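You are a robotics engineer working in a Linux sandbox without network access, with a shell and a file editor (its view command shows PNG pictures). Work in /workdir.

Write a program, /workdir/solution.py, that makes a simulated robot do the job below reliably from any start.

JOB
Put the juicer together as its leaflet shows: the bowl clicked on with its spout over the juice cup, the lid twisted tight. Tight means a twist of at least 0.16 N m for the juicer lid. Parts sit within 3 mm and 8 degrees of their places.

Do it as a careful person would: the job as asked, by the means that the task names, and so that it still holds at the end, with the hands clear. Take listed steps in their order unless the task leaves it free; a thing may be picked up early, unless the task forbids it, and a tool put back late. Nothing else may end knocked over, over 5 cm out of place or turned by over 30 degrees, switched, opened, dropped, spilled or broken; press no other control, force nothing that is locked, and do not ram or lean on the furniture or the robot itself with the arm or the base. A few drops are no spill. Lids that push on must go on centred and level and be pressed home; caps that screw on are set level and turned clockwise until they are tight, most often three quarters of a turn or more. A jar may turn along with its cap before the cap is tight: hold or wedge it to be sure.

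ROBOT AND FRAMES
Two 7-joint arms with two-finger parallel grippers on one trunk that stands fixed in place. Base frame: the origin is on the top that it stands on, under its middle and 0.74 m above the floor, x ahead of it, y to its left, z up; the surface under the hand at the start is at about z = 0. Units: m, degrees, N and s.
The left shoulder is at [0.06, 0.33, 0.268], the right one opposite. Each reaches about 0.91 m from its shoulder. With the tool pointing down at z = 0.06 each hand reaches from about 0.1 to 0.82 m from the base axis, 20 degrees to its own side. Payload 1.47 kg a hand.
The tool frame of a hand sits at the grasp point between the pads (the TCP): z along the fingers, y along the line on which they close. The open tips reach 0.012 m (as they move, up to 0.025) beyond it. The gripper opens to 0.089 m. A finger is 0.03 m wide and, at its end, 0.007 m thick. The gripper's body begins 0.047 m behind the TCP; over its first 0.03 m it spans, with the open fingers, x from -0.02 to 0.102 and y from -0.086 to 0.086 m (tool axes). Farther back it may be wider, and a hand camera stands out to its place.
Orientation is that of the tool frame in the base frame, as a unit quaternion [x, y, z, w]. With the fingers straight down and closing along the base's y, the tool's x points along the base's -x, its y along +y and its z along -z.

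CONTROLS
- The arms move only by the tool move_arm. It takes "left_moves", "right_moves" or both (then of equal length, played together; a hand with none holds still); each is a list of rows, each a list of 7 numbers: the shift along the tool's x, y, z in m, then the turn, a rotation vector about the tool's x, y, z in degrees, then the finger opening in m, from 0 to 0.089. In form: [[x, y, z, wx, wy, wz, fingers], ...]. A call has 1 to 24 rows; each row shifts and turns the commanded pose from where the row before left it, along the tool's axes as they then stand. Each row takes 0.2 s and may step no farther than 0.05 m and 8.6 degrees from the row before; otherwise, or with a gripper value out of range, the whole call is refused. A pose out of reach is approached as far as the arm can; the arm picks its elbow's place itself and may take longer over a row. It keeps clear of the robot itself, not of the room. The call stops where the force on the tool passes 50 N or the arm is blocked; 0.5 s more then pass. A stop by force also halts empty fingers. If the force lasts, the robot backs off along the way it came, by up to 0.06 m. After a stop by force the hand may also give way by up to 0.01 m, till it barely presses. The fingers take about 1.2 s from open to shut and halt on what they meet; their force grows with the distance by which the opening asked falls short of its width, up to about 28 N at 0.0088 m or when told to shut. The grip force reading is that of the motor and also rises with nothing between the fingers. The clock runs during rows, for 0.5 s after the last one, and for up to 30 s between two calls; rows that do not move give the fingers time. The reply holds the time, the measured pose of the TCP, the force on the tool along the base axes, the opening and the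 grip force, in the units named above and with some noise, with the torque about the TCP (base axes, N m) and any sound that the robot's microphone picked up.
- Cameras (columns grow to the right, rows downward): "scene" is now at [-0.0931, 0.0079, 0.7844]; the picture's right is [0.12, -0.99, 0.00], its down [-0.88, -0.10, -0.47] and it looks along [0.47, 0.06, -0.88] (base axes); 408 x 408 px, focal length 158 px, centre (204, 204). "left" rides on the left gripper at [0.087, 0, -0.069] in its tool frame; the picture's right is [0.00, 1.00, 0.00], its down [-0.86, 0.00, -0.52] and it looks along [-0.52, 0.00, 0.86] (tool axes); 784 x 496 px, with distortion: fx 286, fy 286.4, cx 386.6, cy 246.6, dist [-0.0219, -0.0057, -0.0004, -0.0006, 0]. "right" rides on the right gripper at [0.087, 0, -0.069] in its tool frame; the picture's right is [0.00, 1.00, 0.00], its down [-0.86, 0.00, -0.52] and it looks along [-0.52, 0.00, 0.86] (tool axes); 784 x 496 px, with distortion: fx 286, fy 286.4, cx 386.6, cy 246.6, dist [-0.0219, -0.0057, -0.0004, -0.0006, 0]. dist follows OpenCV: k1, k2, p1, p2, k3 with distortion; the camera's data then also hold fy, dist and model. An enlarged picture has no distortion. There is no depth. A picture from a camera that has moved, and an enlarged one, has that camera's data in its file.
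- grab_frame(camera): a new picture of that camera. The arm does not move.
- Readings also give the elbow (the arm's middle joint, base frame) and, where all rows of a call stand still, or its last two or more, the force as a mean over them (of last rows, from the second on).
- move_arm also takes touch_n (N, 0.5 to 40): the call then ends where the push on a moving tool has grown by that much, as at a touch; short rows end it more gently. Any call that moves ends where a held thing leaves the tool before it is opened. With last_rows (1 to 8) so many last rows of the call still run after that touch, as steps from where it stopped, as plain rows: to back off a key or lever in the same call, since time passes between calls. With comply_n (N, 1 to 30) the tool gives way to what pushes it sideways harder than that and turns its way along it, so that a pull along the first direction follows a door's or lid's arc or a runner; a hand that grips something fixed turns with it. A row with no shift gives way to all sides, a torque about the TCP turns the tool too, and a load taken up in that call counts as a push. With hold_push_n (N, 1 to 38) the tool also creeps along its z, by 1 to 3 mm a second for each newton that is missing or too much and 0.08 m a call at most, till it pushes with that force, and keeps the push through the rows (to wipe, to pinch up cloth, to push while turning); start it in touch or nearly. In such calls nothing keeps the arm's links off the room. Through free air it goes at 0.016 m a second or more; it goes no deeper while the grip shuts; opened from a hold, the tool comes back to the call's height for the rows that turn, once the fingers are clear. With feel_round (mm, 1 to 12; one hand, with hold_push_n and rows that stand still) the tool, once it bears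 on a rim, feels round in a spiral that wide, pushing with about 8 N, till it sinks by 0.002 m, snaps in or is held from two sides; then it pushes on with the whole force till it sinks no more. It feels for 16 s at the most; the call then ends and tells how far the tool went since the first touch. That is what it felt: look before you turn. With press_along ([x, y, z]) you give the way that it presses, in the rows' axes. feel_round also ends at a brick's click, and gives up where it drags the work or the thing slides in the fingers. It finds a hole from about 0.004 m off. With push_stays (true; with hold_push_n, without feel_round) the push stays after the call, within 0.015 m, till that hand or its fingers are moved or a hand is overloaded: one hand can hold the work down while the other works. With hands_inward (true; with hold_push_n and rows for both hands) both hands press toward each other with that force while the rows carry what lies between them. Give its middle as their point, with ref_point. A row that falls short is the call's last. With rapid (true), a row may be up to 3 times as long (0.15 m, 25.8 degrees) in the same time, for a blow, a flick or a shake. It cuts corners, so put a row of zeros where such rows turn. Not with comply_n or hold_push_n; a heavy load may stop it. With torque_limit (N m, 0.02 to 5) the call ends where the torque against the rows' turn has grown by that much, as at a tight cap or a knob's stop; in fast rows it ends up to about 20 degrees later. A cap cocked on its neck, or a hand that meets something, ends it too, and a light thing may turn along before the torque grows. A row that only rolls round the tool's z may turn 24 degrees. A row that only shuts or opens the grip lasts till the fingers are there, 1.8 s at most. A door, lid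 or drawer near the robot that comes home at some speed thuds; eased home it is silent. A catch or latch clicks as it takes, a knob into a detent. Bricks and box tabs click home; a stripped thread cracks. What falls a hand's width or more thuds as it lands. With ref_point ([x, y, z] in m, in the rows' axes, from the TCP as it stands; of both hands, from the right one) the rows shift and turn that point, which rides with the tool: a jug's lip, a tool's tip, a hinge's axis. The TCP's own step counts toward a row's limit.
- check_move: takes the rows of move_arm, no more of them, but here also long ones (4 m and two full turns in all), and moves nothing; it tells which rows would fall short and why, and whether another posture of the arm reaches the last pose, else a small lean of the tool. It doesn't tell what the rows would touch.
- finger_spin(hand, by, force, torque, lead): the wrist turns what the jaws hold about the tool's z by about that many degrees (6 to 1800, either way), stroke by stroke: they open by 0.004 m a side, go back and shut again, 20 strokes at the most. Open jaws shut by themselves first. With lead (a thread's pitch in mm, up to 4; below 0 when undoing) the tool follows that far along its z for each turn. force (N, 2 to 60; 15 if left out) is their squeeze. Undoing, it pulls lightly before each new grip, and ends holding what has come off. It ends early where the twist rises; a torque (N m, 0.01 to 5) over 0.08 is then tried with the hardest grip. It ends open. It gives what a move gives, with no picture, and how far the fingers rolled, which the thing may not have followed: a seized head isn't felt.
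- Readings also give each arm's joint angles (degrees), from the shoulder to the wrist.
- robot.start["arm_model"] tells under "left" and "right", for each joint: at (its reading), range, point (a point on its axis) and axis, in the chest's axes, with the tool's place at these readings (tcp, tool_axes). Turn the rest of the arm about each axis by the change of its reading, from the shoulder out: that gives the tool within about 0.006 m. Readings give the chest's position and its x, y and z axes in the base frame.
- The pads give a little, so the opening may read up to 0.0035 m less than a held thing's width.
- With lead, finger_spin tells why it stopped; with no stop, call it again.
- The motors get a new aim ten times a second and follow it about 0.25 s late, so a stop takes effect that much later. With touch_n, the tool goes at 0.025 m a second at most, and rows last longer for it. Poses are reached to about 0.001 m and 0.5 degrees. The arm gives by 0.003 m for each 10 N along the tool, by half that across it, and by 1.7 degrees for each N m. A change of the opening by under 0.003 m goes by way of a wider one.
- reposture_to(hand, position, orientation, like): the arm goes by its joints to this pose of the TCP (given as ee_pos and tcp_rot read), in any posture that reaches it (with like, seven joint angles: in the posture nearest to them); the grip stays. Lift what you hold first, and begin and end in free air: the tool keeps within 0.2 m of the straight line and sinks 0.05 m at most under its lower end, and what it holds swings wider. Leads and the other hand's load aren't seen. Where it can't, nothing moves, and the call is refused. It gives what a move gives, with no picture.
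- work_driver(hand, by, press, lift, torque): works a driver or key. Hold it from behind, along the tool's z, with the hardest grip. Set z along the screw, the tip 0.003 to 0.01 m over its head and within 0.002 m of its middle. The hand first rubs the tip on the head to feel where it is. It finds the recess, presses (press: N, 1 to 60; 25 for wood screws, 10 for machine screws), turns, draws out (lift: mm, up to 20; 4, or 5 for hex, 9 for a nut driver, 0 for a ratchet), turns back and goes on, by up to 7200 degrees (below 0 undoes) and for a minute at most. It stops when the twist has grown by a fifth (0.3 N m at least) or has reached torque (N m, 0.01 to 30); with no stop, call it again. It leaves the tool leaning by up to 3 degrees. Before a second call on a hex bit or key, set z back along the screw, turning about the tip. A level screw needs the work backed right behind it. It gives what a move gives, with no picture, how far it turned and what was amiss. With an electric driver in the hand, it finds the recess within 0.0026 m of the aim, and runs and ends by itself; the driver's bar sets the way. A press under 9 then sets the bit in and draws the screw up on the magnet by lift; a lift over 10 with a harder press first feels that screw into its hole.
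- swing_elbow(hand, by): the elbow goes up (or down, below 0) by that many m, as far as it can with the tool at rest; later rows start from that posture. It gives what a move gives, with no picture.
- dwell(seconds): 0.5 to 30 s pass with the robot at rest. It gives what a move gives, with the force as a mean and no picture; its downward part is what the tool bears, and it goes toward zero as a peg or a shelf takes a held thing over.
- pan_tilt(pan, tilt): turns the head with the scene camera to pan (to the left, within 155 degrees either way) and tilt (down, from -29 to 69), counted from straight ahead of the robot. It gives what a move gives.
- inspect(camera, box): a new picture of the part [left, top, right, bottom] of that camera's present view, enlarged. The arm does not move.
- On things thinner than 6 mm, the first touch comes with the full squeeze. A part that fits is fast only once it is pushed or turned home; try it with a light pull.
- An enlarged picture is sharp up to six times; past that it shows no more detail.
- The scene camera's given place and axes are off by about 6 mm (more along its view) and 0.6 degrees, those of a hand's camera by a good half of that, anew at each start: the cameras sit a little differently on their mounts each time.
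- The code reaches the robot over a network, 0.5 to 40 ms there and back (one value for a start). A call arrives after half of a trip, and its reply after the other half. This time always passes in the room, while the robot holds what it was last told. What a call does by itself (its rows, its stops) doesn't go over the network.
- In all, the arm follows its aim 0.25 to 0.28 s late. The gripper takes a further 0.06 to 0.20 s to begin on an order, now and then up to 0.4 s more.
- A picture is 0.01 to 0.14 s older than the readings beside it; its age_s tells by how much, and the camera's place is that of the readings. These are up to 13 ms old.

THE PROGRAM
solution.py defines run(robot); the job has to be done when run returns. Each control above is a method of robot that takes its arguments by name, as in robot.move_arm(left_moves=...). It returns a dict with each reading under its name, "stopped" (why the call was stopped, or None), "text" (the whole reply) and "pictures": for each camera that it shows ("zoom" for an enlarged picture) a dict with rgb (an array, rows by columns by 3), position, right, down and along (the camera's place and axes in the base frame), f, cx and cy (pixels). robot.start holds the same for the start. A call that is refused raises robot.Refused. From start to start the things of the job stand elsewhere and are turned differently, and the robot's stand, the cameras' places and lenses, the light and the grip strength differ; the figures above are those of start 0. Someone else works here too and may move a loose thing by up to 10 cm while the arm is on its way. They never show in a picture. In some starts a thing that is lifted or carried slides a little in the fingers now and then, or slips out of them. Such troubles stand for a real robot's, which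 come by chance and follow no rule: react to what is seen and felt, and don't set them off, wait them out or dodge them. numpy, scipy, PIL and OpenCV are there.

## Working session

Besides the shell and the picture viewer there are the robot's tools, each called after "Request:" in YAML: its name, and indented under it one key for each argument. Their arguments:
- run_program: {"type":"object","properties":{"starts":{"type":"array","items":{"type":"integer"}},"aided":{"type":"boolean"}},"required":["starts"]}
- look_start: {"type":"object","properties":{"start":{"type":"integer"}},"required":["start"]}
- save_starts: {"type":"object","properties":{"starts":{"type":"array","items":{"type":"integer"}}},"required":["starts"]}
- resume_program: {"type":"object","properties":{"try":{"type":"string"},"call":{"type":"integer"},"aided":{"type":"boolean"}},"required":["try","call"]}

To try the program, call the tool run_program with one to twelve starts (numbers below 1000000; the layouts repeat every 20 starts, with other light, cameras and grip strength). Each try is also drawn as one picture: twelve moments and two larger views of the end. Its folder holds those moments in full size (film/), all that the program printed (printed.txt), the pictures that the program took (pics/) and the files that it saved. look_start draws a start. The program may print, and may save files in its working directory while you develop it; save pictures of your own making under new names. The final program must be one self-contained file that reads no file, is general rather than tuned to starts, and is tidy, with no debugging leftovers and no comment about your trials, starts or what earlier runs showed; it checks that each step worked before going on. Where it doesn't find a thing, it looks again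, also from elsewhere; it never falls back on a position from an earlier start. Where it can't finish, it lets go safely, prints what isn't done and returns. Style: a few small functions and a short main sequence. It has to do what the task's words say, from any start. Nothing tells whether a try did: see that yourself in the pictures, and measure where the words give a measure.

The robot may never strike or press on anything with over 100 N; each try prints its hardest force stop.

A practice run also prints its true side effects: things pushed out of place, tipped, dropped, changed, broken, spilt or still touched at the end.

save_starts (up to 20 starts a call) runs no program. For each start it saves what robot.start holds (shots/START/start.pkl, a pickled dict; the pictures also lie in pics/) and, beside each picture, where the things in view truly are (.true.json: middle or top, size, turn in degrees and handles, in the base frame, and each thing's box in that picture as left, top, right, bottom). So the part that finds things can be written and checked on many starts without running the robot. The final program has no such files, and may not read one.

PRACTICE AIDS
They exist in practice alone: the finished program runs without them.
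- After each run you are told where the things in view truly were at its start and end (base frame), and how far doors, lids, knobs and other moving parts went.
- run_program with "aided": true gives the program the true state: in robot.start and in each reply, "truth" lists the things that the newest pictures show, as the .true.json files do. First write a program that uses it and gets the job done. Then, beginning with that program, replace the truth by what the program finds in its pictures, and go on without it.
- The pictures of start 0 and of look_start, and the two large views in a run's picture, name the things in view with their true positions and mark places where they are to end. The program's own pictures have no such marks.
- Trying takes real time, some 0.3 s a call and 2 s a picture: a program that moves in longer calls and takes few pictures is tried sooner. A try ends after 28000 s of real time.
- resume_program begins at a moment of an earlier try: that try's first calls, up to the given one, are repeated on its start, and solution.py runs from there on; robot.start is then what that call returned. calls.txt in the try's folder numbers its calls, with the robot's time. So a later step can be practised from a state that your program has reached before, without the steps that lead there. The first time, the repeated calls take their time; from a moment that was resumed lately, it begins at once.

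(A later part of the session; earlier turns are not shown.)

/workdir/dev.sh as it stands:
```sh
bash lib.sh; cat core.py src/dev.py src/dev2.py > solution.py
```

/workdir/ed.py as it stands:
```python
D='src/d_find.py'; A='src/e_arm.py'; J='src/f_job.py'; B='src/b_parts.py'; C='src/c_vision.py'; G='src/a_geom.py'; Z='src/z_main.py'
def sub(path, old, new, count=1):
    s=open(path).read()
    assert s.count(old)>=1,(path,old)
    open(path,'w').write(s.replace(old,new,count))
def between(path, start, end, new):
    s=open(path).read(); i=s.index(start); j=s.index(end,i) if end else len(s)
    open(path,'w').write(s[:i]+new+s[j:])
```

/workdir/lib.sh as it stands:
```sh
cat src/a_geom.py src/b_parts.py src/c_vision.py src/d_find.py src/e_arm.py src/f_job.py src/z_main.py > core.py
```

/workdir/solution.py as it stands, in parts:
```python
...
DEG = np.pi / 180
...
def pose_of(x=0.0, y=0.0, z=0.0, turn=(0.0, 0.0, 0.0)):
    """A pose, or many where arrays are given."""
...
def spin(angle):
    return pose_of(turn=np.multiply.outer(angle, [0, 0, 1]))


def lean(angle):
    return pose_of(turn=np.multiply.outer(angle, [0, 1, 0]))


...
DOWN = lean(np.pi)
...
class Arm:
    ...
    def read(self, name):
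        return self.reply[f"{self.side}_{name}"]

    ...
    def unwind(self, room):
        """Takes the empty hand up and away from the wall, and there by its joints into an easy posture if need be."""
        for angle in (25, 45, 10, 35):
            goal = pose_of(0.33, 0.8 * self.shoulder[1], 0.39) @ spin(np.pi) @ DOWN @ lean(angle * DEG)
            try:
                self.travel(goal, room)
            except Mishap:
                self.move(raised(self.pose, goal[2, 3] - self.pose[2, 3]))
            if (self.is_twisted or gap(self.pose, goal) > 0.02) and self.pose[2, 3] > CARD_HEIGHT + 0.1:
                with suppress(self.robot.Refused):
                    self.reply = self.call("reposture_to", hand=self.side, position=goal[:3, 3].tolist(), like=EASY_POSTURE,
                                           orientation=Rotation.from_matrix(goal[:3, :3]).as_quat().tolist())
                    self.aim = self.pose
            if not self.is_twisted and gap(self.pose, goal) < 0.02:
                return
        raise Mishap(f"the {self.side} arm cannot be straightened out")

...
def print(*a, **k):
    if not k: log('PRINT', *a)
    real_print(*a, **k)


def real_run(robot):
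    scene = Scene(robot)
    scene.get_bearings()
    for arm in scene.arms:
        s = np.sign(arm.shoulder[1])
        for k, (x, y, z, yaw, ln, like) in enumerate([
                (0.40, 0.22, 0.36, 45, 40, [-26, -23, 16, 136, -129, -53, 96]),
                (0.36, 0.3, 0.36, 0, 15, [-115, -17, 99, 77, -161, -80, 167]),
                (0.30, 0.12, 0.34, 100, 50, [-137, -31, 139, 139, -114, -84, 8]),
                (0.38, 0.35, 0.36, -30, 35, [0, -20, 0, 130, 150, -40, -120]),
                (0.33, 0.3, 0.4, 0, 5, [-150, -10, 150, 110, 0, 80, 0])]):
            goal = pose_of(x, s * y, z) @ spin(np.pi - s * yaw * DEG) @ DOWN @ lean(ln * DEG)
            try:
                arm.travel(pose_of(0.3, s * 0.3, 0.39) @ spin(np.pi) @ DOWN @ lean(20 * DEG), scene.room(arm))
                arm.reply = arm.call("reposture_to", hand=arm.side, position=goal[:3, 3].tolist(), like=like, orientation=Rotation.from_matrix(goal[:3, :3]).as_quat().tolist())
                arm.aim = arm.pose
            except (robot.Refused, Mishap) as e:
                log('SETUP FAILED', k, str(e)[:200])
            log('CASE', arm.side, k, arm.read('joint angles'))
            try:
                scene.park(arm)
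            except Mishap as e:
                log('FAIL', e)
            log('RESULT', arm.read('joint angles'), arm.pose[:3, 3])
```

```bash
cd /workdir; for d in runs/052_*; do echo == $d; grep -E "CASE|RESULT|FAIL|REFUSED|TEXT|STOP|Trace|Error" $d/log.txt | cut -c1-230; done
```

```text
== runs/052_start221
CASE left 0 [-37.2, -23.5, 21.4, 124.3, -131.5, -64.4, 102.3]
RESULT [8.5, -22.8, -22.0, 107.8, -6.8, 85.5, -12.5] [0.4302 0.4605 0.4203]
CASE left 1 [-81.3, -41.2, 46.0, 115.0, -141.9, -83.8, 139.7]
RESULT [19.2, -24.8, -29.4, 107.6, -10.7, 86.4, -9.0] [0.4296 0.4595 0.4196]
CASE left 2 [-117.9, 15.9, 128.5, 125.6, -138.9, -68.5, 74.7]
  TEXT left hand out of reach, approached as far as the arm can: row 4 (row 4: joint 3, 5 at its end (1 is at the shoulder); short by 0.009 m and 7.0 degrees)
  TEXT left hand out of reach, approached as far as the arm can: row 1 (row 1: joint 3, 5 at its end (1 is at the shoulder); short by 0.005 m and 5.0 degrees)
  TEXT left hand out of reach, approached as far as the arm can: row 1 (row 1: joint 3, 5 at its end (1 is at the shoulder); short by 0.005 m and 5.0 degrees)
  REFUSED reposture_to it found no way there; nothing moved
  TEXT left hand out of reach, approached as far as the arm can: row 1 (row 1: joint 3, 5 at its end (1 is at the shoulder); short by 0.003 m and 6.0 degrees)
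  TEXT left hand out of reach, approached as far as the arm can: row 1 (row 1: joint 3, 5 at its end (1 is at the shoulder); short by 0.004 m and 6.0 degrees)
  TEXT left hand out of reach, approached as far as the arm can: row 1 (row 1: joint 3, 5 at its end (1 is at the shoulder); short by 0.003 m and 5.0 degrees)
  TEXT left hand out of reach, approached as far as the arm can: row 1 (row 1: joint 3, 5 at its end (1 is at the shoulder); short by 0.003 m and 6.0 degrees)
  REFUSED reposture_to it found no way there; nothing moved
  TEXT left hand out of reach, approached as far as the arm can: row 1 (row 1: joint 3, 5, 7 at its end (1 is at the shoulder); short by 0.005 m and 7.0 degrees)
  TEXT left hand out of reach, approached as far as the arm can: row 1 (row 1: joint 3, 5, 7 at its end (1 is at the shoulder); short by 0.002 m and 6.0 degrees)
  TEXT left hand out of reach, approached as far as the arm can: row 1 (row 1: joint 3, 5, 7 at its end (1 is at the shoulder); short by 0.002 m and 6.0 degrees)
  TEXT left hand out of reach, approached as far as the arm can: row 1 (row 1: joint 3, 5, 7 at its end (1 is at the shoulder); short by 0.002 m and 6.0 degrees)
  REFUSED reposture_to it found no way there; nothing moved
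  TEXT left hand out of reach, approached as far as the arm can: row 1 (row 1: joint 3, 5, 7 at its end (1 is at the shoulder); short by 0.002 m and 5.0 degrees)
  TEXT left hand out of reach, approached as far as the arm can: row 1 (row 1: joint 3, 5, 7 at its end (1 is at the shoulder); short by 0.001 m and 4.0 degrees)
  TEXT left hand out of reach, approached as far as the arm can: row 1 (row 1: joint 3, 5, 7 at its end (1 is at the shoulder); short by 0.002 m and 7.0 degrees)
  TEXT left hand out of reach, approached as far as the arm can: row 1 (row 1: joint 3, 5, 7 at its end (1 is at the shoulder); short by 0.002 m and 6.0 degrees)
  TEXT left hand out of reach, approached as far as the arm can: row 1 (row 1: joint 3, 5, 7 at its end (1 is at the shoulder); short by 0.002 m and 6.0 degrees)
  REFUSED reposture_to it found no way there; nothing moved
FAIL the left arm cannot be straightened out
RESULT [-163.7, 31.8, 175.0, 118.7, -175.7, -64.2, 175.8] [0.3321 0.258  0.389 ]
  TEXT left hand out of reach, approached as far as the arm can: row 1 (row 1: joint 3, 5, 7 at its end (1 is at the shoulder); short by 0.01 m and 4.0 degrees)
  TEXT left hand out of reach, approached as far as the arm can: row 1 (row 1: joint 3, 5, 7 at its end (1 is at the shoulder); short by 0.008 m and 4.0 degrees)
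  TEXT left hand out of reach, approached as far as the arm can: row 1 (row 1: joint 3, 5, 7 at its end (1 is at the shoulder); short by 0.013 m and 6.0 degrees)
  TEXT left hand out of reach, approached as far as the arm can: row 1 (row 1: joint 3, 5, 7 at its end (1 is at the shoulder); short by 0.012 m and 5.0 degrees)
  TEXT left hand out of reach, approached as far as the arm can: row 1 (row 1: joint 3, 5, 7 at its end (1 is at the shoulder); short by 0.01 m and 5.0 degrees)
SETUP FAILED 3 the left hand did not get through
CASE left 3 [-166.5, 31.8, 174.8, 118.4, -175.5, -66.5, 175.7]
  TEXT left hand out of reach, approached as far as the arm can: row 1 (row 1: joint 3, 5, 7 at its end (1 is at the shoulder); short by 0.003 m and 3.0 degrees)
  TEXT left hand out of reach, approached as far as the arm can: row 1 (row 1: joint 3, 5, 7 at its end (1 is at the shoulder); short by 0.004 m and 4.0 degrees)
  TEXT left hand out of reach, approached as far as the arm can: row 1 (row 1: joint 3, 5, 7 at its end (1 is at the shoulder); short by 0.006 m and 5.0 degrees)
  TEXT left hand out of reach, approached as far as the arm can: row 1 (row 1: joint 3, 5, 7 at its end (1 is at the shoulder); short by 0.007 m and 7.0 degrees)
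  TEXT left hand out of reach, approached as far as the arm can: row 1 (row 1: joint 3, 5, 7 at its end (1 is at the shoulder); short by 0.007 m and 7.0 degrees)
  REFUSED reposture_to it found no way there; nothing moved
  TEXT left hand out of reach, approached as far as the arm can: row 1 (row 1: joint 3, 5, 7 at its end (1 is at the shoulder); short by 0.004 m and 5.0 degrees)
  TEXT left hand out of reach, approached as far as the arm can: row 1 (row 1: joint 3, 5, 7 at its end (1 is at the shoulder); short by 0.005 m and 5.0 degrees)
  TEXT left hand out of reach, approached as far as the arm can: row 1 (row 1: joint 3, 5, 7 at its end (1 is at the shoulder); short by 0.005 m and 5.0 degrees)
  TEXT left hand out of reach, approached as far as the arm can: row 1 (row 1: joint 3, 5, 7 at its end (1 is at the shoulder); short by 0.006 m and 6.0 degrees)
  TEXT left hand out of reach, approached as far as the arm can: row 1 (row 1: joint 3, 5, 7 at its end (1 is at the shoulder); short by 0.006 m and 7.0 degrees)
  REFUSED reposture_to it found no way there; nothing moved
  TEXT left hand out of reach, approached as far as the arm can: row 1 (row 1: joint 3, 5, 7 at its end (1 is at the shoulder); short by 0.005 m and 5.0 degrees)
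  TEXT left hand out of reach, approached as far as the arm can: row 1 (row 1: joint 3, 5, 7 at its end (1 is at the shoulder); short by 0.006 m and 5.0 degrees)
  TEXT left hand out of reach, approached as far as the arm can: row 1 (row 1: joint 3, 5, 7 at its end (1 is at the shoulder); short by 0.006 m and 5.0 degrees)
  TEXT left hand out of reach, approached as far as the arm can: row 1 (row 1: joint 3, 5, 7 at its end (1 is at the shoulder); short by 0.005 m and 5.0 degrees)
  TEXT left hand out of reach, approached as far as the arm can: row 1 (row 1: joint 3, 5, 7 at its end (1 is at the shoulder); short by 0.007 m and 7.0 degrees)
  REFUSED reposture_to it found no way there; nothing moved
  TEXT left hand out of reach, approached as far as the arm can: row 1 (row 1: joint 3, 5, 7 at its end (1 is at the shoulder); short by 0.006 m and 3.0 degrees)
  TEXT left hand out of reach, approached as far as the arm can: row 1 (row 1: joint 3, 5, 7 at its end (1 is at the shoulder); short by 0.007 m and 3.0 degrees)
  TEXT left hand out of reach, approached as far as the arm can: row 1 (row 1: joint 3, 5, 7 at its end (1 is at the shoulder); short by 0.009 m and 5.0 degrees)
  TEXT left hand out of reach, approached as far as the arm can: row 1 (row 1: joint 3, 5, 7 at its end (1 is at the shoulder); short by 0.007 m and 5.0 degrees)
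  TEXT left hand out of reach, approached as far as the arm can: row 1 (row 1: joint 3, 5, 7 at its end (1 is at the shoulder); short by 0.011 m and 7.0 degrees)
  REFUSED reposture_to it found no way there; nothing moved
FAIL the left arm cannot be straightened out
RESULT [-169.8, 31.5, 175.2, 118.0, -175.5, -66.0, 175.6] [0.3324 0.2859 0.3905]
  TEXT left hand out of reach, approached as far as the arm can: row 1 (row 1: joint 3, 5, 7 at its end (1 is at the shoulder); short by 0.006 m and 3.0 degrees)
  TEXT left hand out of reach, approached as far as the arm can: row 1 (row 1: joint 3, 5, 7 at its end (1 is at the shoulder); short by 0.014 m and 6.0 degrees)
  TEXT left hand out of reach, approached as far as the arm can: row 1 (row 1: joint 3, 5, 7 at its end (1 is at the shoulder); short by 0.009 m and 5.0 degrees)
  TEXT left hand out of reach, approached as far as the arm can: row 1 (row 1: joint 3, 5, 7 at its end (1 is at the shoulder); short by 0.013 m and 6.0 degrees)
  TEXT left hand out of reach, approached as far as the arm can: row 1 (row 1: joint 3, 5, 7 at its end (1 is at the shoulder); short by 0.012 m and 5.0 degrees)
SETUP FAILED 4 the left hand did not get through
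CASE left 4 [-170.5, 31.4, 174.7, 117.8, -176.1, -68.1, 176.1]
  TEXT left hand out of reach, approached as far as the arm can: row 1 (row 1: joint 3, 5, 7 at its end (1 is at the shoulder); short by 0.008 m and 2.0 degrees)
  TEXT left hand out of reach, approached as far as the arm can: row 1 (row 1: joint 3, 5, 7 at its end (1 is at the shoulder); short by 0.016 m and 5.0 degrees)
  TEXT left hand out of reach, approached as far as the arm can: row 1 (row 1: joint 3, 5, 7 at its end (1 is at the shoulder); short by 0.013 m and 4.0 degrees)
  TEXT left hand out of reach, approached as far as the arm can: row 1 (row 1: joint 3, 5, 7 at its end (1 is at the shoulder); short by 0.017 m and 5.0 degrees)
  TEXT left hand out of reach, approached as far as the arm can: row 1 (row 1: joint 3, 5, 7 at its end (1 is at the shoulder); short by 0.016 m and 5.0 degrees)
  REFUSED reposture_to it found no way there; nothing moved
  TEXT left hand out of reach, approached as far as the arm can: row 1 (row 1: joint 3, 5, 7 at its end (1 is at the shoulder); short by 0.009 m and 5.0 degrees)
  TEXT left hand out of reach, approached as far as the arm can: row 1 (row 1: joint 3, 5, 7 at its end (1 is at the shoulder); short by 0.009 m and 5.0 degrees)
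  TEXT left hand out of reach, approached as far as the arm can: row 1 (row 1: joint 3, 5, 7 at its end (1 is at the shoulder); short by 0.009 m and 5.0 degrees)
  TEXT left hand out of reach, approached as far as the arm can: row 1 (row 1: joint 3, 5, 7 at its end (1 is at the shoulder); short by 0.01 m and 6.0 degrees)
  TEXT left hand out of reach, approached as far as the arm can: row 1 (row 1: joint 3, 5, 7 at its end (1 is at the shoulder); short by 0.011 m and 6.0 degrees)
  REFUSED reposture_to it found no way there; nothing moved
  TEXT left hand out of reach, approached as far as the arm can: row 1 (row 1: joint 3, 5, 7 at its end (1 is at the shoulder); short by 0.009 m and 5.0 degrees)
  TEXT left hand out of reach, approached as far as the arm can: row 1 (row 1: joint 3, 5, 7 at its end (1 is at the shoulder); short by 0.008 m and 5.0 degrees)
  TEXT left hand out of reach, approached as far as the arm can: row 1 (row 1: joint 3, 5, 7 at its end (1 is at the shoulder); short by 0.009 m and 4.0 degrees)
  TEXT left hand out of reach, approached as far as the arm can: row 1 (row 1: joint 3, 5, 7 at its end (1 is at the shoulder); short by 0.012 m and 6.0 degrees)
  TEXT left hand out of reach, approached as far as the arm can: row 1 (row 1: joint 3, 5, 7 at its end (1 is at the shoulder); short by 0.011 m and 6.0 degrees)
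  REFUSED reposture_to it found no way there; nothing moved
  TEXT left hand out of reach, approached as far as the arm can: row 1 (row 1: joint 3, 5, 7 at its end (1 is at the shoulder); short by 0.009 m and 3.0 degrees)
  TEXT left hand out of reach, approached as far as the arm can: row 1 (row 1: joint 3, 5, 7 at its end (1 is at the shoulder); short by 0.018 m and 6.0 degrees)
  TEXT left hand out of reach, approached as far as the arm can: row 1 (row 1: joint 3, 5, 7 at its end (1 is at the shoulder); short by 0.014 m and 5.0 degrees)
  TEXT left hand out of reach, approached as far as the arm can: row 1 (row 1: joint 3, 5, 7 at its end (1 is at the shoulder); short by 0.018 m and 6.0 degrees)
  TEXT left hand out of reach, approached as far as the arm can: row 1 (row 1: joint 3, 5, 7 at its end (1 is at the shoulder); short by 0.018 m and 6.0 degrees)
  REFUSED reposture_to it found no way there; nothing moved
FAIL the left arm cannot be straightened out
RESULT [-171.6, 32.0, 175.1, 118.3, -176.2, -66.4, 176.5] [0.3302 0.2987 0.3902]
CASE right 0 [-36.9, -23.5, 20.9, 124.6, -131.1, -64.2, 101.5]
RESULT [20.3, -25.6, -10.9, 111.5, -6.1, 85.7, 10.0] [ 0.4299 -0.3004  0.4199]
CASE right 1 [-81.3, -40.9, 46.2, 114.8, -142.1, -83.9, 139.9]
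RESULT [20.3, -25.5, -10.8, 111.3, -6.1, 86.0, 10.2] [ 0.4297 -0.2995  0.4202]
CASE right 2 [-117.2, 15.5, 127.7, 125.1, -139.0, -69.1, 74.8]
  TEXT right hand out of reach, approached as far as the arm can: row 4 (row 4: joint 3, 5 at its end (1 is at the shoulder); short by 0.009 m and 7.0 degrees)
  TEXT right hand out of reach, approached as far as the arm can: row 1 (row 1: joint 3, 5 at its end (1 is at the shoulder); short by 0.005 m and 5.0 degrees)
  TEXT right hand out of reach, approached as far as the arm can: row 1 (row 1: joint 3, 5 at its end (1 is at the shoulder); short by 0.005 m and 5.0 degrees)
  REFUSED reposture_to it found no way there; nothing moved
  TEXT right hand out of reach, approached as far as the arm can: row 1 (row 1: joint 3, 5 at its end (1 is at the shoulder); short by 0.002 m and 6.0 degrees)
  TEXT right hand out of reach, approached as far as the arm can: row 1 (row 1: joint 3, 5 at its end (1 is at the shoulder); short by 0.003 m and 6.0 degrees)
  TEXT right hand out of reach, approached as far as the arm can: row 1 (row 1: joint 3, 5 at its end (1 is at the shoulder); short by 0.003 m and 5.0 degrees)
  TEXT right hand out of reach, approached as far as the arm can: row 1 (row 1: joint 3, 5 at its end (1 is at the shoulder); short by 0.003 m and 5.0 degrees)
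  REFUSED reposture_to it found no way there; nothing moved
  TEXT right hand out of reach, approached as far as the arm can: row 1 (row 1: joint 3, 5, 7 at its end (1 is at the shoulder); short by 0.005 m and 7.0 degrees)
  TEXT right hand out of reach, approached as far as the arm can: row 1 (row 1: joint 3, 5, 7 at its end (1 is at the shoulder); short by 0.002 m and 6.0 degrees)
  TEXT right hand out of reach, approached as far as the arm can: row 1 (row 1: joint 3, 5, 7 at its end (1 is at the shoulder); short by 0.002 m and 6.0 degrees)
  TEXT right hand out of reach, approached as far as the arm can: row 1 (row 1: joint 3, 5, 7 at its end (1 is at the shoulder); short by 0.002 m and 6.0 degrees)
  REFUSED reposture_to it found no way there; nothing moved
  TEXT right hand out of reach, approached as far as the arm can: row 1 (row 1: joint 3, 5, 7 at its end (1 is at the shoulder); short by 0.001 m and 5.0 degrees)
  TEXT right hand out of reach, approached as far as the arm can: row 1 (row 1: joint 3, 5, 7 at its end (1 is at the shoulder); short by 0.001 m and 5.0 degrees)
< truncated lines 117-154 >
...: row 1 (row 1: joint 3, 5 at its end (1 is at the shoulder); short by 0.003 m and 6.0 degrees)
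  TEXT left hand out of reach, approached as far as the arm can: row 1 (row 1: joint 3, 5 at its end (1 is at the shoulder); short by 0.003 m and 6.0 degrees)
  TEXT left hand out of reach, approached as far as the arm can: row 1 (row 1: joint 3, 5 at its end (1 is at the shoulder); short by 0.003 m and 5.0 degrees)
  TEXT left hand out of reach, approached as far as the arm can: row 1 (row 1: joint 3, 5 at its end (1 is at the shoulder); short by 0.003 m and 5.0 degrees)
  REFUSED reposture_to it found no way there; nothing moved
  TEXT left hand out of reach, approached as far as the arm can: row 2 (row 2: joint 3, 5, 7 at its end (1 is at the shoulder); short by 0.001 m and 4.0 degrees)
  TEXT left hand out of reach, approached as far as the arm can: row 1 (row 1: joint 3, 5, 7 at its end (1 is at the shoulder); short by 0.001 m and 5.0 degrees)
  TEXT left hand out of reach, approached as far as the arm can: row 1 (row 1: joint 3, 5, 7 at its end (1 is at the shoulder); short by 0.001 m and 6.0 degrees)
  TEXT left hand out of reach, approached as far as the arm can: row 1 (row 1: joint 3, 5, 7 at its end (1 is at the shoulder); short by 0.001 m and 6.0 degrees)
  TEXT left hand out of reach, approached as far as the arm can: row 1 (row 1: joint 3, 5, 7 at its end (1 is at the shoulder); short by 0.001 m and 6.0 degrees)
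  REFUSED reposture_to it found no way there; nothing moved
  TEXT left hand out of reach, approached as far as the arm can: row 1 (row 1: joint 3, 5, 7 at its end (1 is at the shoulder); short by 0.001 m and 4.0 degrees)
  TEXT left hand out of reach, approached as far as the arm can: row 1 (row 1: joint 3, 5, 7 at its end (1 is at the shoulder); short by 0.002 m and 4.0 degrees)
  TEXT left hand out of reach, approached as far as the arm can: row 1 (row 1: joint 3, 5, 7 at its end (1 is at the shoulder); short by 0.001 m and 7.0 degrees)
  TEXT left hand out of reach, approached as far as the arm can: row 1 (row 1: joint 3, 5, 7 at its end (1 is at the shoulder); short by 0.001 m and 6.0 degrees)
  TEXT left hand out of reach, approached as far as the arm can: row 1 (row 1: joint 3, 5, 7 at its end (1 is at the shoulder); short by 0.001 m and 6.0 degrees)
  REFUSED reposture_to it found no way there; nothing moved
FAIL the left arm cannot be straightened out
RESULT [-163.5, 31.4, 174.5, 118.2, -176.1, -64.8, 176.1] [0.3321 0.2618 0.3897]
  TEXT left hand out of reach, approached as far as the arm can: row 1 (row 1: joint 3, 5, 7 at its end (1 is at the shoulder); short by 0.01 m and 4.0 degrees)
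  TEXT left hand out of reach, approached as far as the arm can: row 1 (row 1: joint 3, 5, 7 at its end (1 is at the shoulder); short by 0.008 m and 4.0 degrees)
  TEXT left hand out of reach, approached as far as the arm can: row 1 (row 1: joint 3, 5, 7 at its end (1 is at the shoulder); short by 0.013 m and 6.0 degrees)
  TEXT left hand out of reach, approached as far as the arm can: row 1 (row 1: joint 3, 5, 7 at its end (1 is at the shoulder); short by 0.011 m and 5.0 degrees)
  TEXT left hand out of reach, approached as far as the arm can: row 1 (row 1: joint 3, 5, 7 at its end (1 is at the shoulder); short by 0.01 m and 5.0 degrees)
SETUP FAILED 3 the left hand did not get through
CASE left 3 [-166.7, 31.7, 174.9, 118.2, -175.9, -66.7, 175.9]
  TEXT left hand out of reach, approached as far as the arm can: row 1 (row 1: joint 3, 5, 7 at its end (1 is at the shoulder); short by 0.004 m and 3.0 degrees)
  TEXT left hand out of reach, approached as far as the arm can: row 1 (row 1: joint 3, 5, 7 at its end (1 is at the shoulder); short by 0.008 m and 7.0 degrees)
  TEXT left hand out of reach, approached as far as the arm can: row 1 (row 1: joint 3, 5, 7 at its end (1 is at the shoulder); short by 0.006 m and 5.0 degrees)
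  TEXT left hand out of reach, approached as far as the arm can: row 1 (row 1: joint 3, 5, 7 at its end (1 is at the shoulder); short by 0.008 m and 7.0 degrees)
  TEXT left hand out of reach, approached as far as the arm can: row 1 (row 1: joint 3, 5, 7 at its end (1 is at the shoulder); short by 0.008 m and 6.0 degrees)
  REFUSED reposture_to it found no way there; nothing moved
  TEXT left hand out of reach, approached as far as the arm can: row 1 (row 1: joint 3, 5, 7 at its end (1 is at the shoulder); short by 0.005 m and 5.0 degrees)
  TEXT left hand out of reach, approached as far as the arm can: row 1 (row 1: joint 3, 5, 7 at its end (1 is at the shoulder); short by 0.005 m and 5.0 degrees)
  TEXT left hand out of reach, approached as far as the arm can: row 1 (row 1: joint 3, 5, 7 at its end (1 is at the shoulder); short by 0.005 m and 5.0 degrees)
  TEXT left hand out of reach, approached as far as the arm can: row 1 (row 1: joint 3, 5, 7 at its end (1 is at the shoulder); short by 0.006 m and 6.0 degrees)
  TEXT left hand out of reach, approached as far as the arm can: row 1 (row 1: joint 3, 5, 7 at its end (1 is at the shoulder); short by 0.006 m and 7.0 degrees)
RESULT [6.4, -22.7, -20.5, 107.9, -5.8, 85.4, -13.3] [0.4296 0.4596 0.4208]
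CASE left 4 [-134.4, 46.7, 159.3, 124.0, -17.4, 96.1, 28.1]
RESULT [7.7, -22.6, -21.6, 107.7, -6.4, 85.6, -13.0] [0.4299 0.4609 0.4202]
CASE right 0 [-36.3, -23.5, 20.8, 124.4, -131.7, -63.8, 102.7]
RESULT [20.5, -25.3, -11.0, 111.2, -6.2, 85.9, 10.3] [ 0.4303 -0.2998  0.4198]
CASE right 1 [-81.2, -40.8, 46.3, 114.8, -142.1, -83.8, 140.1]
RESULT [20.6, -25.3, -10.9, 111.4, -6.2, 85.7, 10.3] [ 0.4305 -0.2992  0.4192]
CASE right 2 [-117.8, 15.7, 128.2, 125.3, -139.0, -68.9, 74.6]
  TEXT right hand out of reach, approached as far as the arm can: row 4 (row 4: joint 3, 5 at its end (1 is at the shoulder); short by 0.009 m and 7.0 degrees)
  TEXT right hand out of reach, approached as far as the arm can: row 1 (row 1: joint 3, 5 at its end (1 is at the shoulder); short by 0.006 m and 5.0 degrees)
  TEXT right hand out of reach, approached as far as the arm can: row 1 (row 1: joint 3, 5 at its end (1 is at the shoulder); short by 0.005 m and 5.0 degrees)
  REFUSED reposture_to it found no way there; nothing moved
  TEXT right hand out of reach, approached as far as the arm can: row 1 (row 1: joint 3, 5 at its end (1 is at the shoulder); short by 0.003 m and 6.0 degrees)
  TEXT right hand out of reach, approached as far as the arm can: row 1 (row 1: joint 3, 5 at its end (1 is at the shoulder); short by 0.003 m and 6.0 degrees)
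  TEXT right hand out of reach, approached as far as the arm can: row 1 (row 1: joint 3, 5 at its end (1 is at the shoulder); short by 0.004 m and 5.0 degrees)
  TEXT right hand out of reach, approached as far as the arm can: row 1 (row 1: joint 3, 5 at its end (1 is at the shoulder); short by 0.003 m and 5.0 degrees)
  REFUSED reposture_to it found no way there; nothing moved
  TEXT right hand out of reach, approached as far as the arm can: row 1 (row 1: joint 3, 5, 7 at its end (1 is at the shoulder); short by 0.005 m and 7.0 degrees)
  TEXT right hand out of reach, approached as far as the arm can: row 1 (row 1: joint 3, 5, 7 at its end (1 is at the shoulder); short by 0.002 m and 6.0 degrees)
  TEXT right hand out of reach, approached as far as the arm can: row 1 (row 1: joint 3, 5, 7 at its end (1 is at the shoulder); short by 0.002 m and 6.0 degrees)
  TEXT right hand out of reach, approached as far as the arm can: row 1 (row 1: joint 3, 5, 7 at its end (1 is at the shoulder); short by 0.002 m and 6.0 degrees)
  REFUSED reposture_to it found no way there; nothing moved
  TEXT right hand out of reach, approached as far as the arm can: row 1 (row 1: joint 3, 5, 7 at its end (1 is at the shoulder); short by 0.001 m and 5.0 degrees)
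  TEXT right hand out of reach, approached as far as the arm can: row 1 (row 1: joint 3, 5, 7 at its end (1 is at the shoulder); short by 0.001 m and 5.0 degrees)
  TEXT right hand out of reach, approached as far as the arm can: row 1 (row 1: joint 3, 5, 7 at its end (1 is at the shoulder); short by 0.001 m and 4.0 degrees)
  TEXT right hand out of reach, approached as far as the arm can: row 1 (row 1: joint 3, 5, 7 at its end (1 is at the shoulder); short by 0.002 m and 6.0 degrees)
  TEXT right hand out of reach, approached as far as the arm can: row 1 (row 1: joint 3, 5, 7 at its end (1 is at the shoulder); short by 0.001 m and 6.0 degrees)
  REFUSED reposture_to it found no way there; nothing moved
FAIL the right arm cannot be straightened out
RESULT [-163.7, 32.1, 174.9, 118.8, -175.9, -64.1, 175.9] [ 0.3318 -0.2593  0.3894]
  TEXT right hand out of reach, approached as far as the arm can: row 1 (row 1: joint 3, 5, 7 at its end (1 is at the shoulder); short by 0.009 m and 4.0 degrees)
  TEXT right hand out of reach, approached as far as the arm can: row 1 (row 1: joint 3, 5, 7 at its end (1 is at the shoulder); short by 0.008 m and 4.0 degrees)
  TEXT right hand out of reach, approached as far as the arm can: row 1 (row 1: joint 3, 5, 7 at its end (1 is at the shoulder); short by 0.014 m and 6.0 degrees)
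  TEXT right hand out of reach, approached as far as the arm can: row 1 (row 1: joint 3, 5, 7 at its end (1 is at the shoulder); short by 0.012 m and 5.0 degrees)
  TEXT right hand out of reach, approached as far as the arm can: row 1 (row 1: joint 3, 5, 7 at its end (1 is at the shoulder); short by 0.01 m and 5.0 degrees)
SETUP FAILED 3 the right hand did not get through
CASE right 3 [-166.7, 31.9, 175.0, 118.4, -175.5, -66.4, 175.6]
  TEXT right hand out of reach, approached as far as the arm can: row 1 (row 1: joint 3, 5, 7 at its end (1 is at the shoulder); short by 0.003 m and 3.0 degrees)
  TEXT right hand out of reach, approached as far as the arm can: row 1 (row 1: joint 3, 5, 7 at its end (1 is at the shoulder); short by 0.004 m and 3.0 degrees)
  TEXT right hand out of reach, approached as far as the arm can: row 1 (row 1: joint 3, 5, 7 at its end (1 is at the shoulder); short by 0.006 m and 5.0 degrees)
  TEXT right hand out of reach, approached as far as the arm can: row 1 (row 1: joint 3, 5, 7 at its end (1 is at the shoulder); short by 0.008 m and 7.0 degrees)
  TEXT right hand out of reach, approached as far as the arm can: row 1 (row 1: joint 3, 5, 7 at its end (1 is at the shoulder); short by 0.007 m and 7.0 degrees)
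  REFUSED reposture_to it found no way there; nothing moved
  TEXT right hand out of reach, approached as far as the arm can: row 1 (row 1: joint 3, 5, 7 at its end (1 is at the shoulder); short by 0.004 m and 5.0 degrees)
  TEXT right hand out of reach, approached as far as the arm can: row 1 (row 1: joint 3, 5, 7 at its end (1 is at the shoulder); short by 0.005 m and 5.0 degrees)
  TEXT right hand out of reach, approached as far as the arm can: row 1 (row 1: joint 3, 5, 7 at its end (1 is at the shoulder); short by 0.005 m and 5.0 degrees)
  TEXT right hand out of reach, approached as far as the arm can: row 1 (row 1: joint 3, 5, 7 at its end (1 is at the shoulder); short by 0.006 m and 6.0 degrees)
  TEXT right hand out of reach, approached as far as the arm can: row 1 (row 1: joint 3, 5, 7 at its end (1 is at the shoulder); short by 0.006 m and 7.0 degrees)
  REFUSED reposture_to it found no way there; nothing moved
  TEXT right hand out of reach, approached as far as the arm can: row 1 (row 1: joint 3, 5, 7 at its end (1 is at the shoulder); short by 0.005 m and 5.0 degrees)
  TEXT right hand out of reach, approached as far as the arm can: row 1 (row 1: joint 3, 5, 7 at its end (1 is at the shoulder); short by 0.005 m and 5.0 degrees)
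  TEXT right hand out of reach, approached as far as the arm can: row 1 (row 1: joint 3, 5, 7 at its end (1 is at the shoulder); short by 0.006 m and 5.0 degrees)
  TEXT right hand out of reach, approached as far as the arm can: row 1 (row 1: joint 3, 5, 7 at its end (1 is at the shoulder); short by 0.006 m and 5.0 degrees)
  TEXT right hand out of reach, approached as far as the arm can: row 1 (row 1: joint 3, 5, 7 at its end (1 is at the shoulder); short by 0.007 m and 7.0 degrees)
  REFUSED reposture_to it found no way there; nothing moved
  TEXT right hand out of reach, approached as far as the arm can: row 1 (row 1: joint 3, 5, 7 at its end (1 is at the shoulder); short by 0.006 m and 4.0 degrees)
  TEXT right hand out of reach, approached as far as the arm can: row 1 (row 1: joint 3, 5, 7 at its end (1 is at the shoulder); short by 0.006 m and 4.0 degrees)
  TEXT right hand out of reach, approached as far as the arm can: row 1 (row 1: joint 3, 5, 7 at its end (1 is at the shoulder); short by 0.009 m and 5.0 degrees)
  TEXT right hand out of reach, approached as far as the arm can: row 1 (row 1: joint 3, 5, 7 at its end (1 is at the shoulder); short by 0.007 m and 5.0 degrees)
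  TEXT right hand out of reach, approached as far as the arm can: row 1 (row 1: joint 3, 5, 7 at its end (1 is at the shoulder); short by 0.007 m and 5.0 degrees)
  REFUSED reposture_to it found no way there; nothing moved
FAIL the right arm cannot be straightened out
RESULT [-169.6, 31.8, 175.0, 118.4, -175.4, -65.7, 175.4] [ 0.3318 -0.2861  0.3895]
  TEXT right hand out of reach, approached as far as the arm can: row 1 (row 1: joint 3, 5, 7 at its end (1 is at the shoulder); short by 0.007 m and 3.0 degrees)
  TEXT right hand out of reach, approached as far as the arm can: row 1 (row 1: joint 3, 5, 7 at its end (1 is at the shoulder); short by 0.013 m and 6.0 degrees)
  TEXT right hand out of reach, approached as far as the arm can: row 1 (row 1: joint 3, 5, 7 at its end (1 is at the shoulder); short by 0.009 m and 4.0 degrees)
  TEXT right hand out of reach, approached as far as the arm can: row 1 (row 1: joint 3, 5, 7 at its end (1 is at the shoulder); short by 0.013 m and 6.0 degrees)
  TEXT right hand out of reach, approached as far as the arm can: row 1 (row 1: joint 3, 5, 7 at its end (1 is at the shoulder); short by 0.012 m and 5.0 degrees)
SETUP FAILED 4 the right hand did not get through
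CASE right 4 [-170.4, 31.9, 174.5, 118.2, -176.1, -67.8, 176.0]
  TEXT right hand out of reach, approached as far as the arm can: row 1 (row 1: joint 3, 5, 7 at its end (1 is at the shoulder); short by 0.008 m and 3.0 degrees)
  TEXT right hand out of reach, approached as far as the arm can: row 1 (row 1: joint 3, 5, 7 at its end (1 is at the shoulder); short by 0.017 m and 5.0 degrees)
  TEXT right hand out of reach, approached as far as the arm can: row 1 (row 1: joint 3, 5, 7 at its end (1 is at the shoulder); short by 0.012 m and 4.0 degrees)
  TEXT right hand out of reach, approached as far as the arm can: row 1 (row 1: joint 3, 5, 7 at its end (1 is at the shoulder); short by 0.016 m and 5.0 degrees)
  TEXT right hand out of reach, approached as far as the arm can: row 1 (row 1: joint 3, 5, 7 at its end (1 is at the shoulder); short by 0.016 m and 5.0 degrees)
RESULT [20.6, -25.7, -11.2, 111.5, -6.2, 85.9, 10.4] [ 0.429  -0.3012  0.4206]
```

```bash
cd /workdir && sed -n '/^def real_run(robot):/,$p' solution.py > fliptest.txt && cat > e3.py <<'EOF'
from ed import *
sub(A,'''        for angle in (25, 45, 10, 35):
            goal = pose_of(0.33, 0.8 * self.shoulder[1], 0.39) @ spin(np.pi) @ DOWN @ lean(angle * DEG)
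''','''        for inward in np.array([0.26, 0.36, 0.16, 0.44, 0.3, 0.06]) * -np.sign(self.shoulder[1]):
            goal = (pose_of(*self.shoulder[:2] + [0.27, inward], 0.39) @ spin(np.pi + np.arctan2(inward, 0.27))
                    @ DOWN @ lean(15 * DEG))
''')
EOF
python e3.py && bash dev.sh && python - <<'EOF'
t=open('/workdir/fliptest.txt').read()
t=t.replace("(0.33, 0.3, 0.4, 0, 5, [-150, -10, 150, 110, 0, 80, 0])]","(0.33, 0.3, 0.4, 0, 5, [-150, -10, 150, 110, 0, 80, 0]),\n (0.33, 0.26, 0.39, 0, 25, [-163, 31, 175, 118, -175, -64, 175]),\n (0.35, 0.3, 0.33, -20, 45, [120, 10, -130, 130, 140, -50, -100])]")
open('/workdir/fliptest.txt','w').write(t)
open('/workdir/solution.py','a').write('\n\n'+t)
EOF
```

```text
(no output)
```

Request:
run_program:
  starts: [227]
  aided: true

```text
start 227: the program ran to its end; ended at 285 s after 132 calls; force stops 0; side effects: none; picture: runs/053_start227/film.png
truly, at the start (base frame, m): juicer base middle [0.191, 0.107, 0.066], turned 49.0 degrees; wiper cage middle [0.426, 0.498, 0.042], turned -13.0 degrees; juicer sieve middle [0.32, -0.427, 0.043], turned -67.0 degrees; auger middle [0.541, -0.304, 0.039], turned 115.0 degrees; pusher middle [0.24, 0.446, 0.042], turned -105.0 degrees; juice cup middle [0.267, 0.346, 0.037], turned -104.0 degrees; juicing bowl middle [0.293, -0.25, 0.047], turned -165.0 degrees; juicer lid middle [0.408, 0.35, 0.041], turned -90.0 degrees; juicer leaflet middle [0.496, 0.05, 0.133], turned -90.0 degrees; left juicer tray middle [0.313, 0.415, 0.006], turned -90.0 degrees; right juicer tray middle [0.35, -0.33, 0.006], turned -95.0 degrees
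truly, at the end (base frame, m): juicer base middle [0.191, 0.107, 0.066], turned 49.0 degrees; wiper cage middle [0.426, 0.498, 0.042], turned -13.0 degrees; juicer sieve middle [0.32, -0.427, 0.043], turned -67.0 degrees; auger middle [0.541, -0.304, 0.039], turned 115.0 degrees; pusher middle [0.24, 0.446, 0.042], turned -105.0 degrees; juice cup middle [0.267, 0.346, 0.037], turned -104.0 degrees; juicing bowl middle [0.293, -0.25, 0.047], turned -165.0 degrees; juicer lid middle [0.408, 0.35, 0.041], turned -90.0 degrees; right juicer tray middle [0.35, -0.33, 0.006], turned -95.0 degrees; left juicer tray middle [0.313, 0.415, 0.006], turned -90.0 degrees
```

```bash
cd /workdir; for d in runs/053_*; do echo == $d; grep -E "CASE|RESULT|FAIL|REFUSED|leant|STOP|Trace|Error" $d/log.txt | cut -c1-130 | head -60; done
```

```text
== runs/053_start227
CASE left 0 [-36.3, -23.4, 20.7, 124.2, -131.9, -64.2, 102.5]
RESULT [-3.2, -21.1, -13.7, 107.6, -2.5, 85.2, -16.3] [0.431  0.4609 0.4197]
CASE left 1 [-81.6, -41.0, 46.2, 114.8, -141.7, -84.0, 139.3]
RESULT [-3.3, -21.5, -13.5, 108.1, -2.6, 85.0, -16.5] [0.4296 0.4607 0.4197]
CASE left 2 [-117.3, 15.3, 127.6, 125.1, -138.6, -69.2, 74.2]
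  REFUSED reposture_to it found no way there; nothing moved
RESULT [-4.0, -21.5, -13.0, 108.4, -2.2, 85.0, -16.4] [0.4293 0.4591 0.4178]
CASE left 3 [12.6, -25.0, 4.5, 122.6, 153.1, -59.8, -123.7]
RESULT [-4.0, -21.2, -13.2, 107.5, -2.1, 85.7, -16.5] [0.4291 0.4612 0.4207]
CASE left 4 [-134.3, 46.6, 159.2, 123.8, -17.5, 96.2, 28.1]
RESULT [-3.6, -21.5, -13.3, 107.7, -2.6, 85.8, -15.7] [0.4277 0.4602 0.4214]
CASE left 5 [-63.4, -47.9, 33.0, 119.1, -141.8, -81.7, 146.4]
RESULT [-3.0, -20.9, -13.8, 107.4, -2.7, 85.7, -16.5] [0.43  0.461 0.42 ]
  REFUSED reposture_to it found no way there; nothing moved
SETUP FAILED 6 it found no way there; nothing moved
CASE left 6 [0.2, -62.2, 4.4, 140.6, 2.8, 81.6, 3.1]
RESULT [-2.9, -21.0, -14.0, 107.4, -2.5, 85.5, -16.2] [0.4307 0.4614 0.4206]
CASE right 0 [-35.3, -23.4, 20.1, 124.2, -132.2, -63.7, 103.1]
RESULT [0.4, -24.8, 3.2, 111.5, 1.1, 85.2, 3.3] [ 0.4313 -0.3008  0.4197]
CASE right 1 [-81.0, -40.6, 46.1, 114.9, -142.1, -83.8, 139.7]
RESULT [-0.4, -25.0, 4.0, 111.4, 1.3, 85.5, 3.4] [ 0.4295 -0.2989  0.4205]
CASE right 2 [-117.6, 15.5, 127.9, 125.4, -138.8, -69.0, 74.5]
  REFUSED reposture_to it found no way there; nothing moved
RESULT [-1.0, -24.7, 4.4, 110.9, 1.2, 86.0, 3.3] [ 0.4296 -0.3005  0.4213]
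CASE right 3 [12.1, -25.1, 4.6, 122.5, 153.6, -59.9, -124.4]
RESULT [-1.1, -24.9, 4.3, 111.5, 1.8, 85.3, 2.9] [ 0.4307 -0.2999  0.4194]
CASE right 4 [-134.4, 46.9, 159.6, 124.1, -17.7, 96.1, 28.2]
RESULT [-0.2, -24.9, 3.6, 111.5, 1.4, 85.4, 3.4] [ 0.4299 -0.3003  0.4194]
CASE right 5 [-62.7, -47.6, 32.9, 119.1, -142.1, -81.4, 146.5]
RESULT [0.1, -24.6, 3.5, 111.2, 1.2, 85.9, 3.2] [ 0.4297 -0.3003  0.4189]
  REFUSED reposture_to it found no way there; nothing moved
SETUP FAILED 6 it found no way there; nothing moved
CASE right 6 [1.6, -62.3, 4.0, 140.7, 2.1, 81.4, 4.4]
RESULT [1.2, -25.1, 2.6, 111.7, 0.7, 85.2, 3.7] [ 0.4303 -0.3006  0.4193]
```

```bash
cd /workdir && bash lib.sh && cp core.py solution.py && cp core.py final_v2.py && python -c "import ast;ast.parse(open('solution.py').read())" && awk 'length>124' solution.py | wc -l && grep -n -i -E "truth|debug|real_run|log\(.CASE|pickle" solution.py | head -3; diff final_v1.py solution.py | grep '^>' | cut -c1-140 | head -70
```

```text
0
> HOUSINGS = {"left": (0.06, 0.28, 0.065, 1.0), "right": (0.06, -0.28, 0.065, 1.0)}    # of an arm at rest
>     def __init__(self, things, sides, idle_arm):
>         self.posts = np.array([*ROBOT_POSTS, HOUSINGS[idle_arm.side],
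>                                *(row for name, pose in things.items() for row in posts(name, pose))])
>     @property
>     def is_twisted(self):
>         """Whether the upper arm is wound far round or the wrist has flipped over, so that the forearm stands out."""
>         joints = self.read("joint angles")
>         return abs(joints[2]) > 110 or abs(joints[4]) > 90
> 
>     def unwind(self, room):
>         """Takes the empty hand up and away from the wall, and there by its joints into an easy posture if need be."""
>         for inward in np.array([0.26, 0.36, 0.16, 0.44, 0.3, 0.06]) * -np.sign(self.shoulder[1]):
>             goal = (pose_of(*self.shoulder[:2] + [0.27, inward], 0.39) @ spin(np.pi + np.arctan2(inward, 0.27))
>                     @ DOWN @ lean(15 * DEG))
>             try:
>                 self.travel(goal, room)
>             except Mishap:
>                 self.move(raised(self.pose, goal[2, 3] - self.pose[2, 3]))
>             if (self.is_twisted or gap(self.pose, goal) > 0.02) and self.pose[2, 3] > CARD_HEIGHT + 0.1:
>                 with suppress(self.robot.Refused):
>                     self.reply = self.call("reposture_to", hand=self.side, position=goal[:3, 3].tolist(), like=EASY_POSTURE,
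>                                            orientation=Rotation.from_matrix(goal[:3, :3]).as_quat().tolist())
>                     self.aim = self.pose
>             if not self.is_twisted and gap(self.pose, goal) < 0.02:
>                 return
>         raise Mishap(f"the {self.side} arm cannot be straightened out")
>     def room(self, arm, *without):
>         return Room({name: pose for name, pose in self.things.items() if name not in without}, self.sides, self.other(arm))
>         if gap(arm.pose, goal) < 0.02:
>             return
>         if tilt_of(arm.pose) > 160 * DEG and not arm.is_twisted:
>             with suppress(Mishap):
>                 return arm.travel(goal, self.room(arm))
>         arm.unwind(self.room(arm))
>         arm.travel(goal, self.room(arm))
>                 arm.travel(goals[arm.reaches(goals).argmax()], self.room(arm))
>         spots = np.array([self.things[name][:2, 3] for name in STEPS])
>         self.flat_spots = spots[spots[:, 0] < self.things[LEAFLET][0, 3] - 0.06]
>         merits = merit(arm, goals, arm.points, self.room(arm, arm.load), 0.0) - 0.1 * gap(goals, guide)
>         arm.travel(goals[merits.argmax()], self.room(arm, arm.load))
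>                 arm.travel(above[merit(arm, above, arm.points, self.room(arm), 0.0).argmax()], self.room(arm))
>     room = scene.room(arm, name, *([] if name == BOWL else scene.mounted))
> def free_spots(scene, arm, name):
>     space = scene.room(arm, name).beside(np.c_[spots, 0 * spots[:, 0]]).min(1) - np.hypot(*hull(name).T[:2]).max()
>     poses = (pose_of(*free_spots(scene, arm, name).T)[:, None] @ TURNS[::2] @ stance).reshape(-1, 4, 4)
>     merits = merit(arm, poses @ grip, hand_points(site.opening), scene.room(arm, name), 0.05) - 0.03 * gap(poses, near)
>         room = scene.room(arm, name)
>     arm.travel(backed(known @ grip, 0.07), scene.room(arm))
>     if abs(pose - known)[:3].max() > 0.35 or merit(arm, goal[None], arm.points, scene.room(arm, name), 0.05)[0] < -0.04:
>     arm.travel(raised(pose, 0.03) @ arm.grip, scene.room(arm, name))
>     arm.travel(aim(step.top + HOVER), scene.room(arm, name))
>     arm.travel(way[0], scene.room(arm))
```

```bash
cd /workdir && cmp solution.py final_v2.py && wc -l solution.py && python3 -c "import ast;ast.parse(open('solution.py').read());print('ok')" && grep -n "truth\|open(" solution.py | head
```

```text
1633 solution.py
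ok
```

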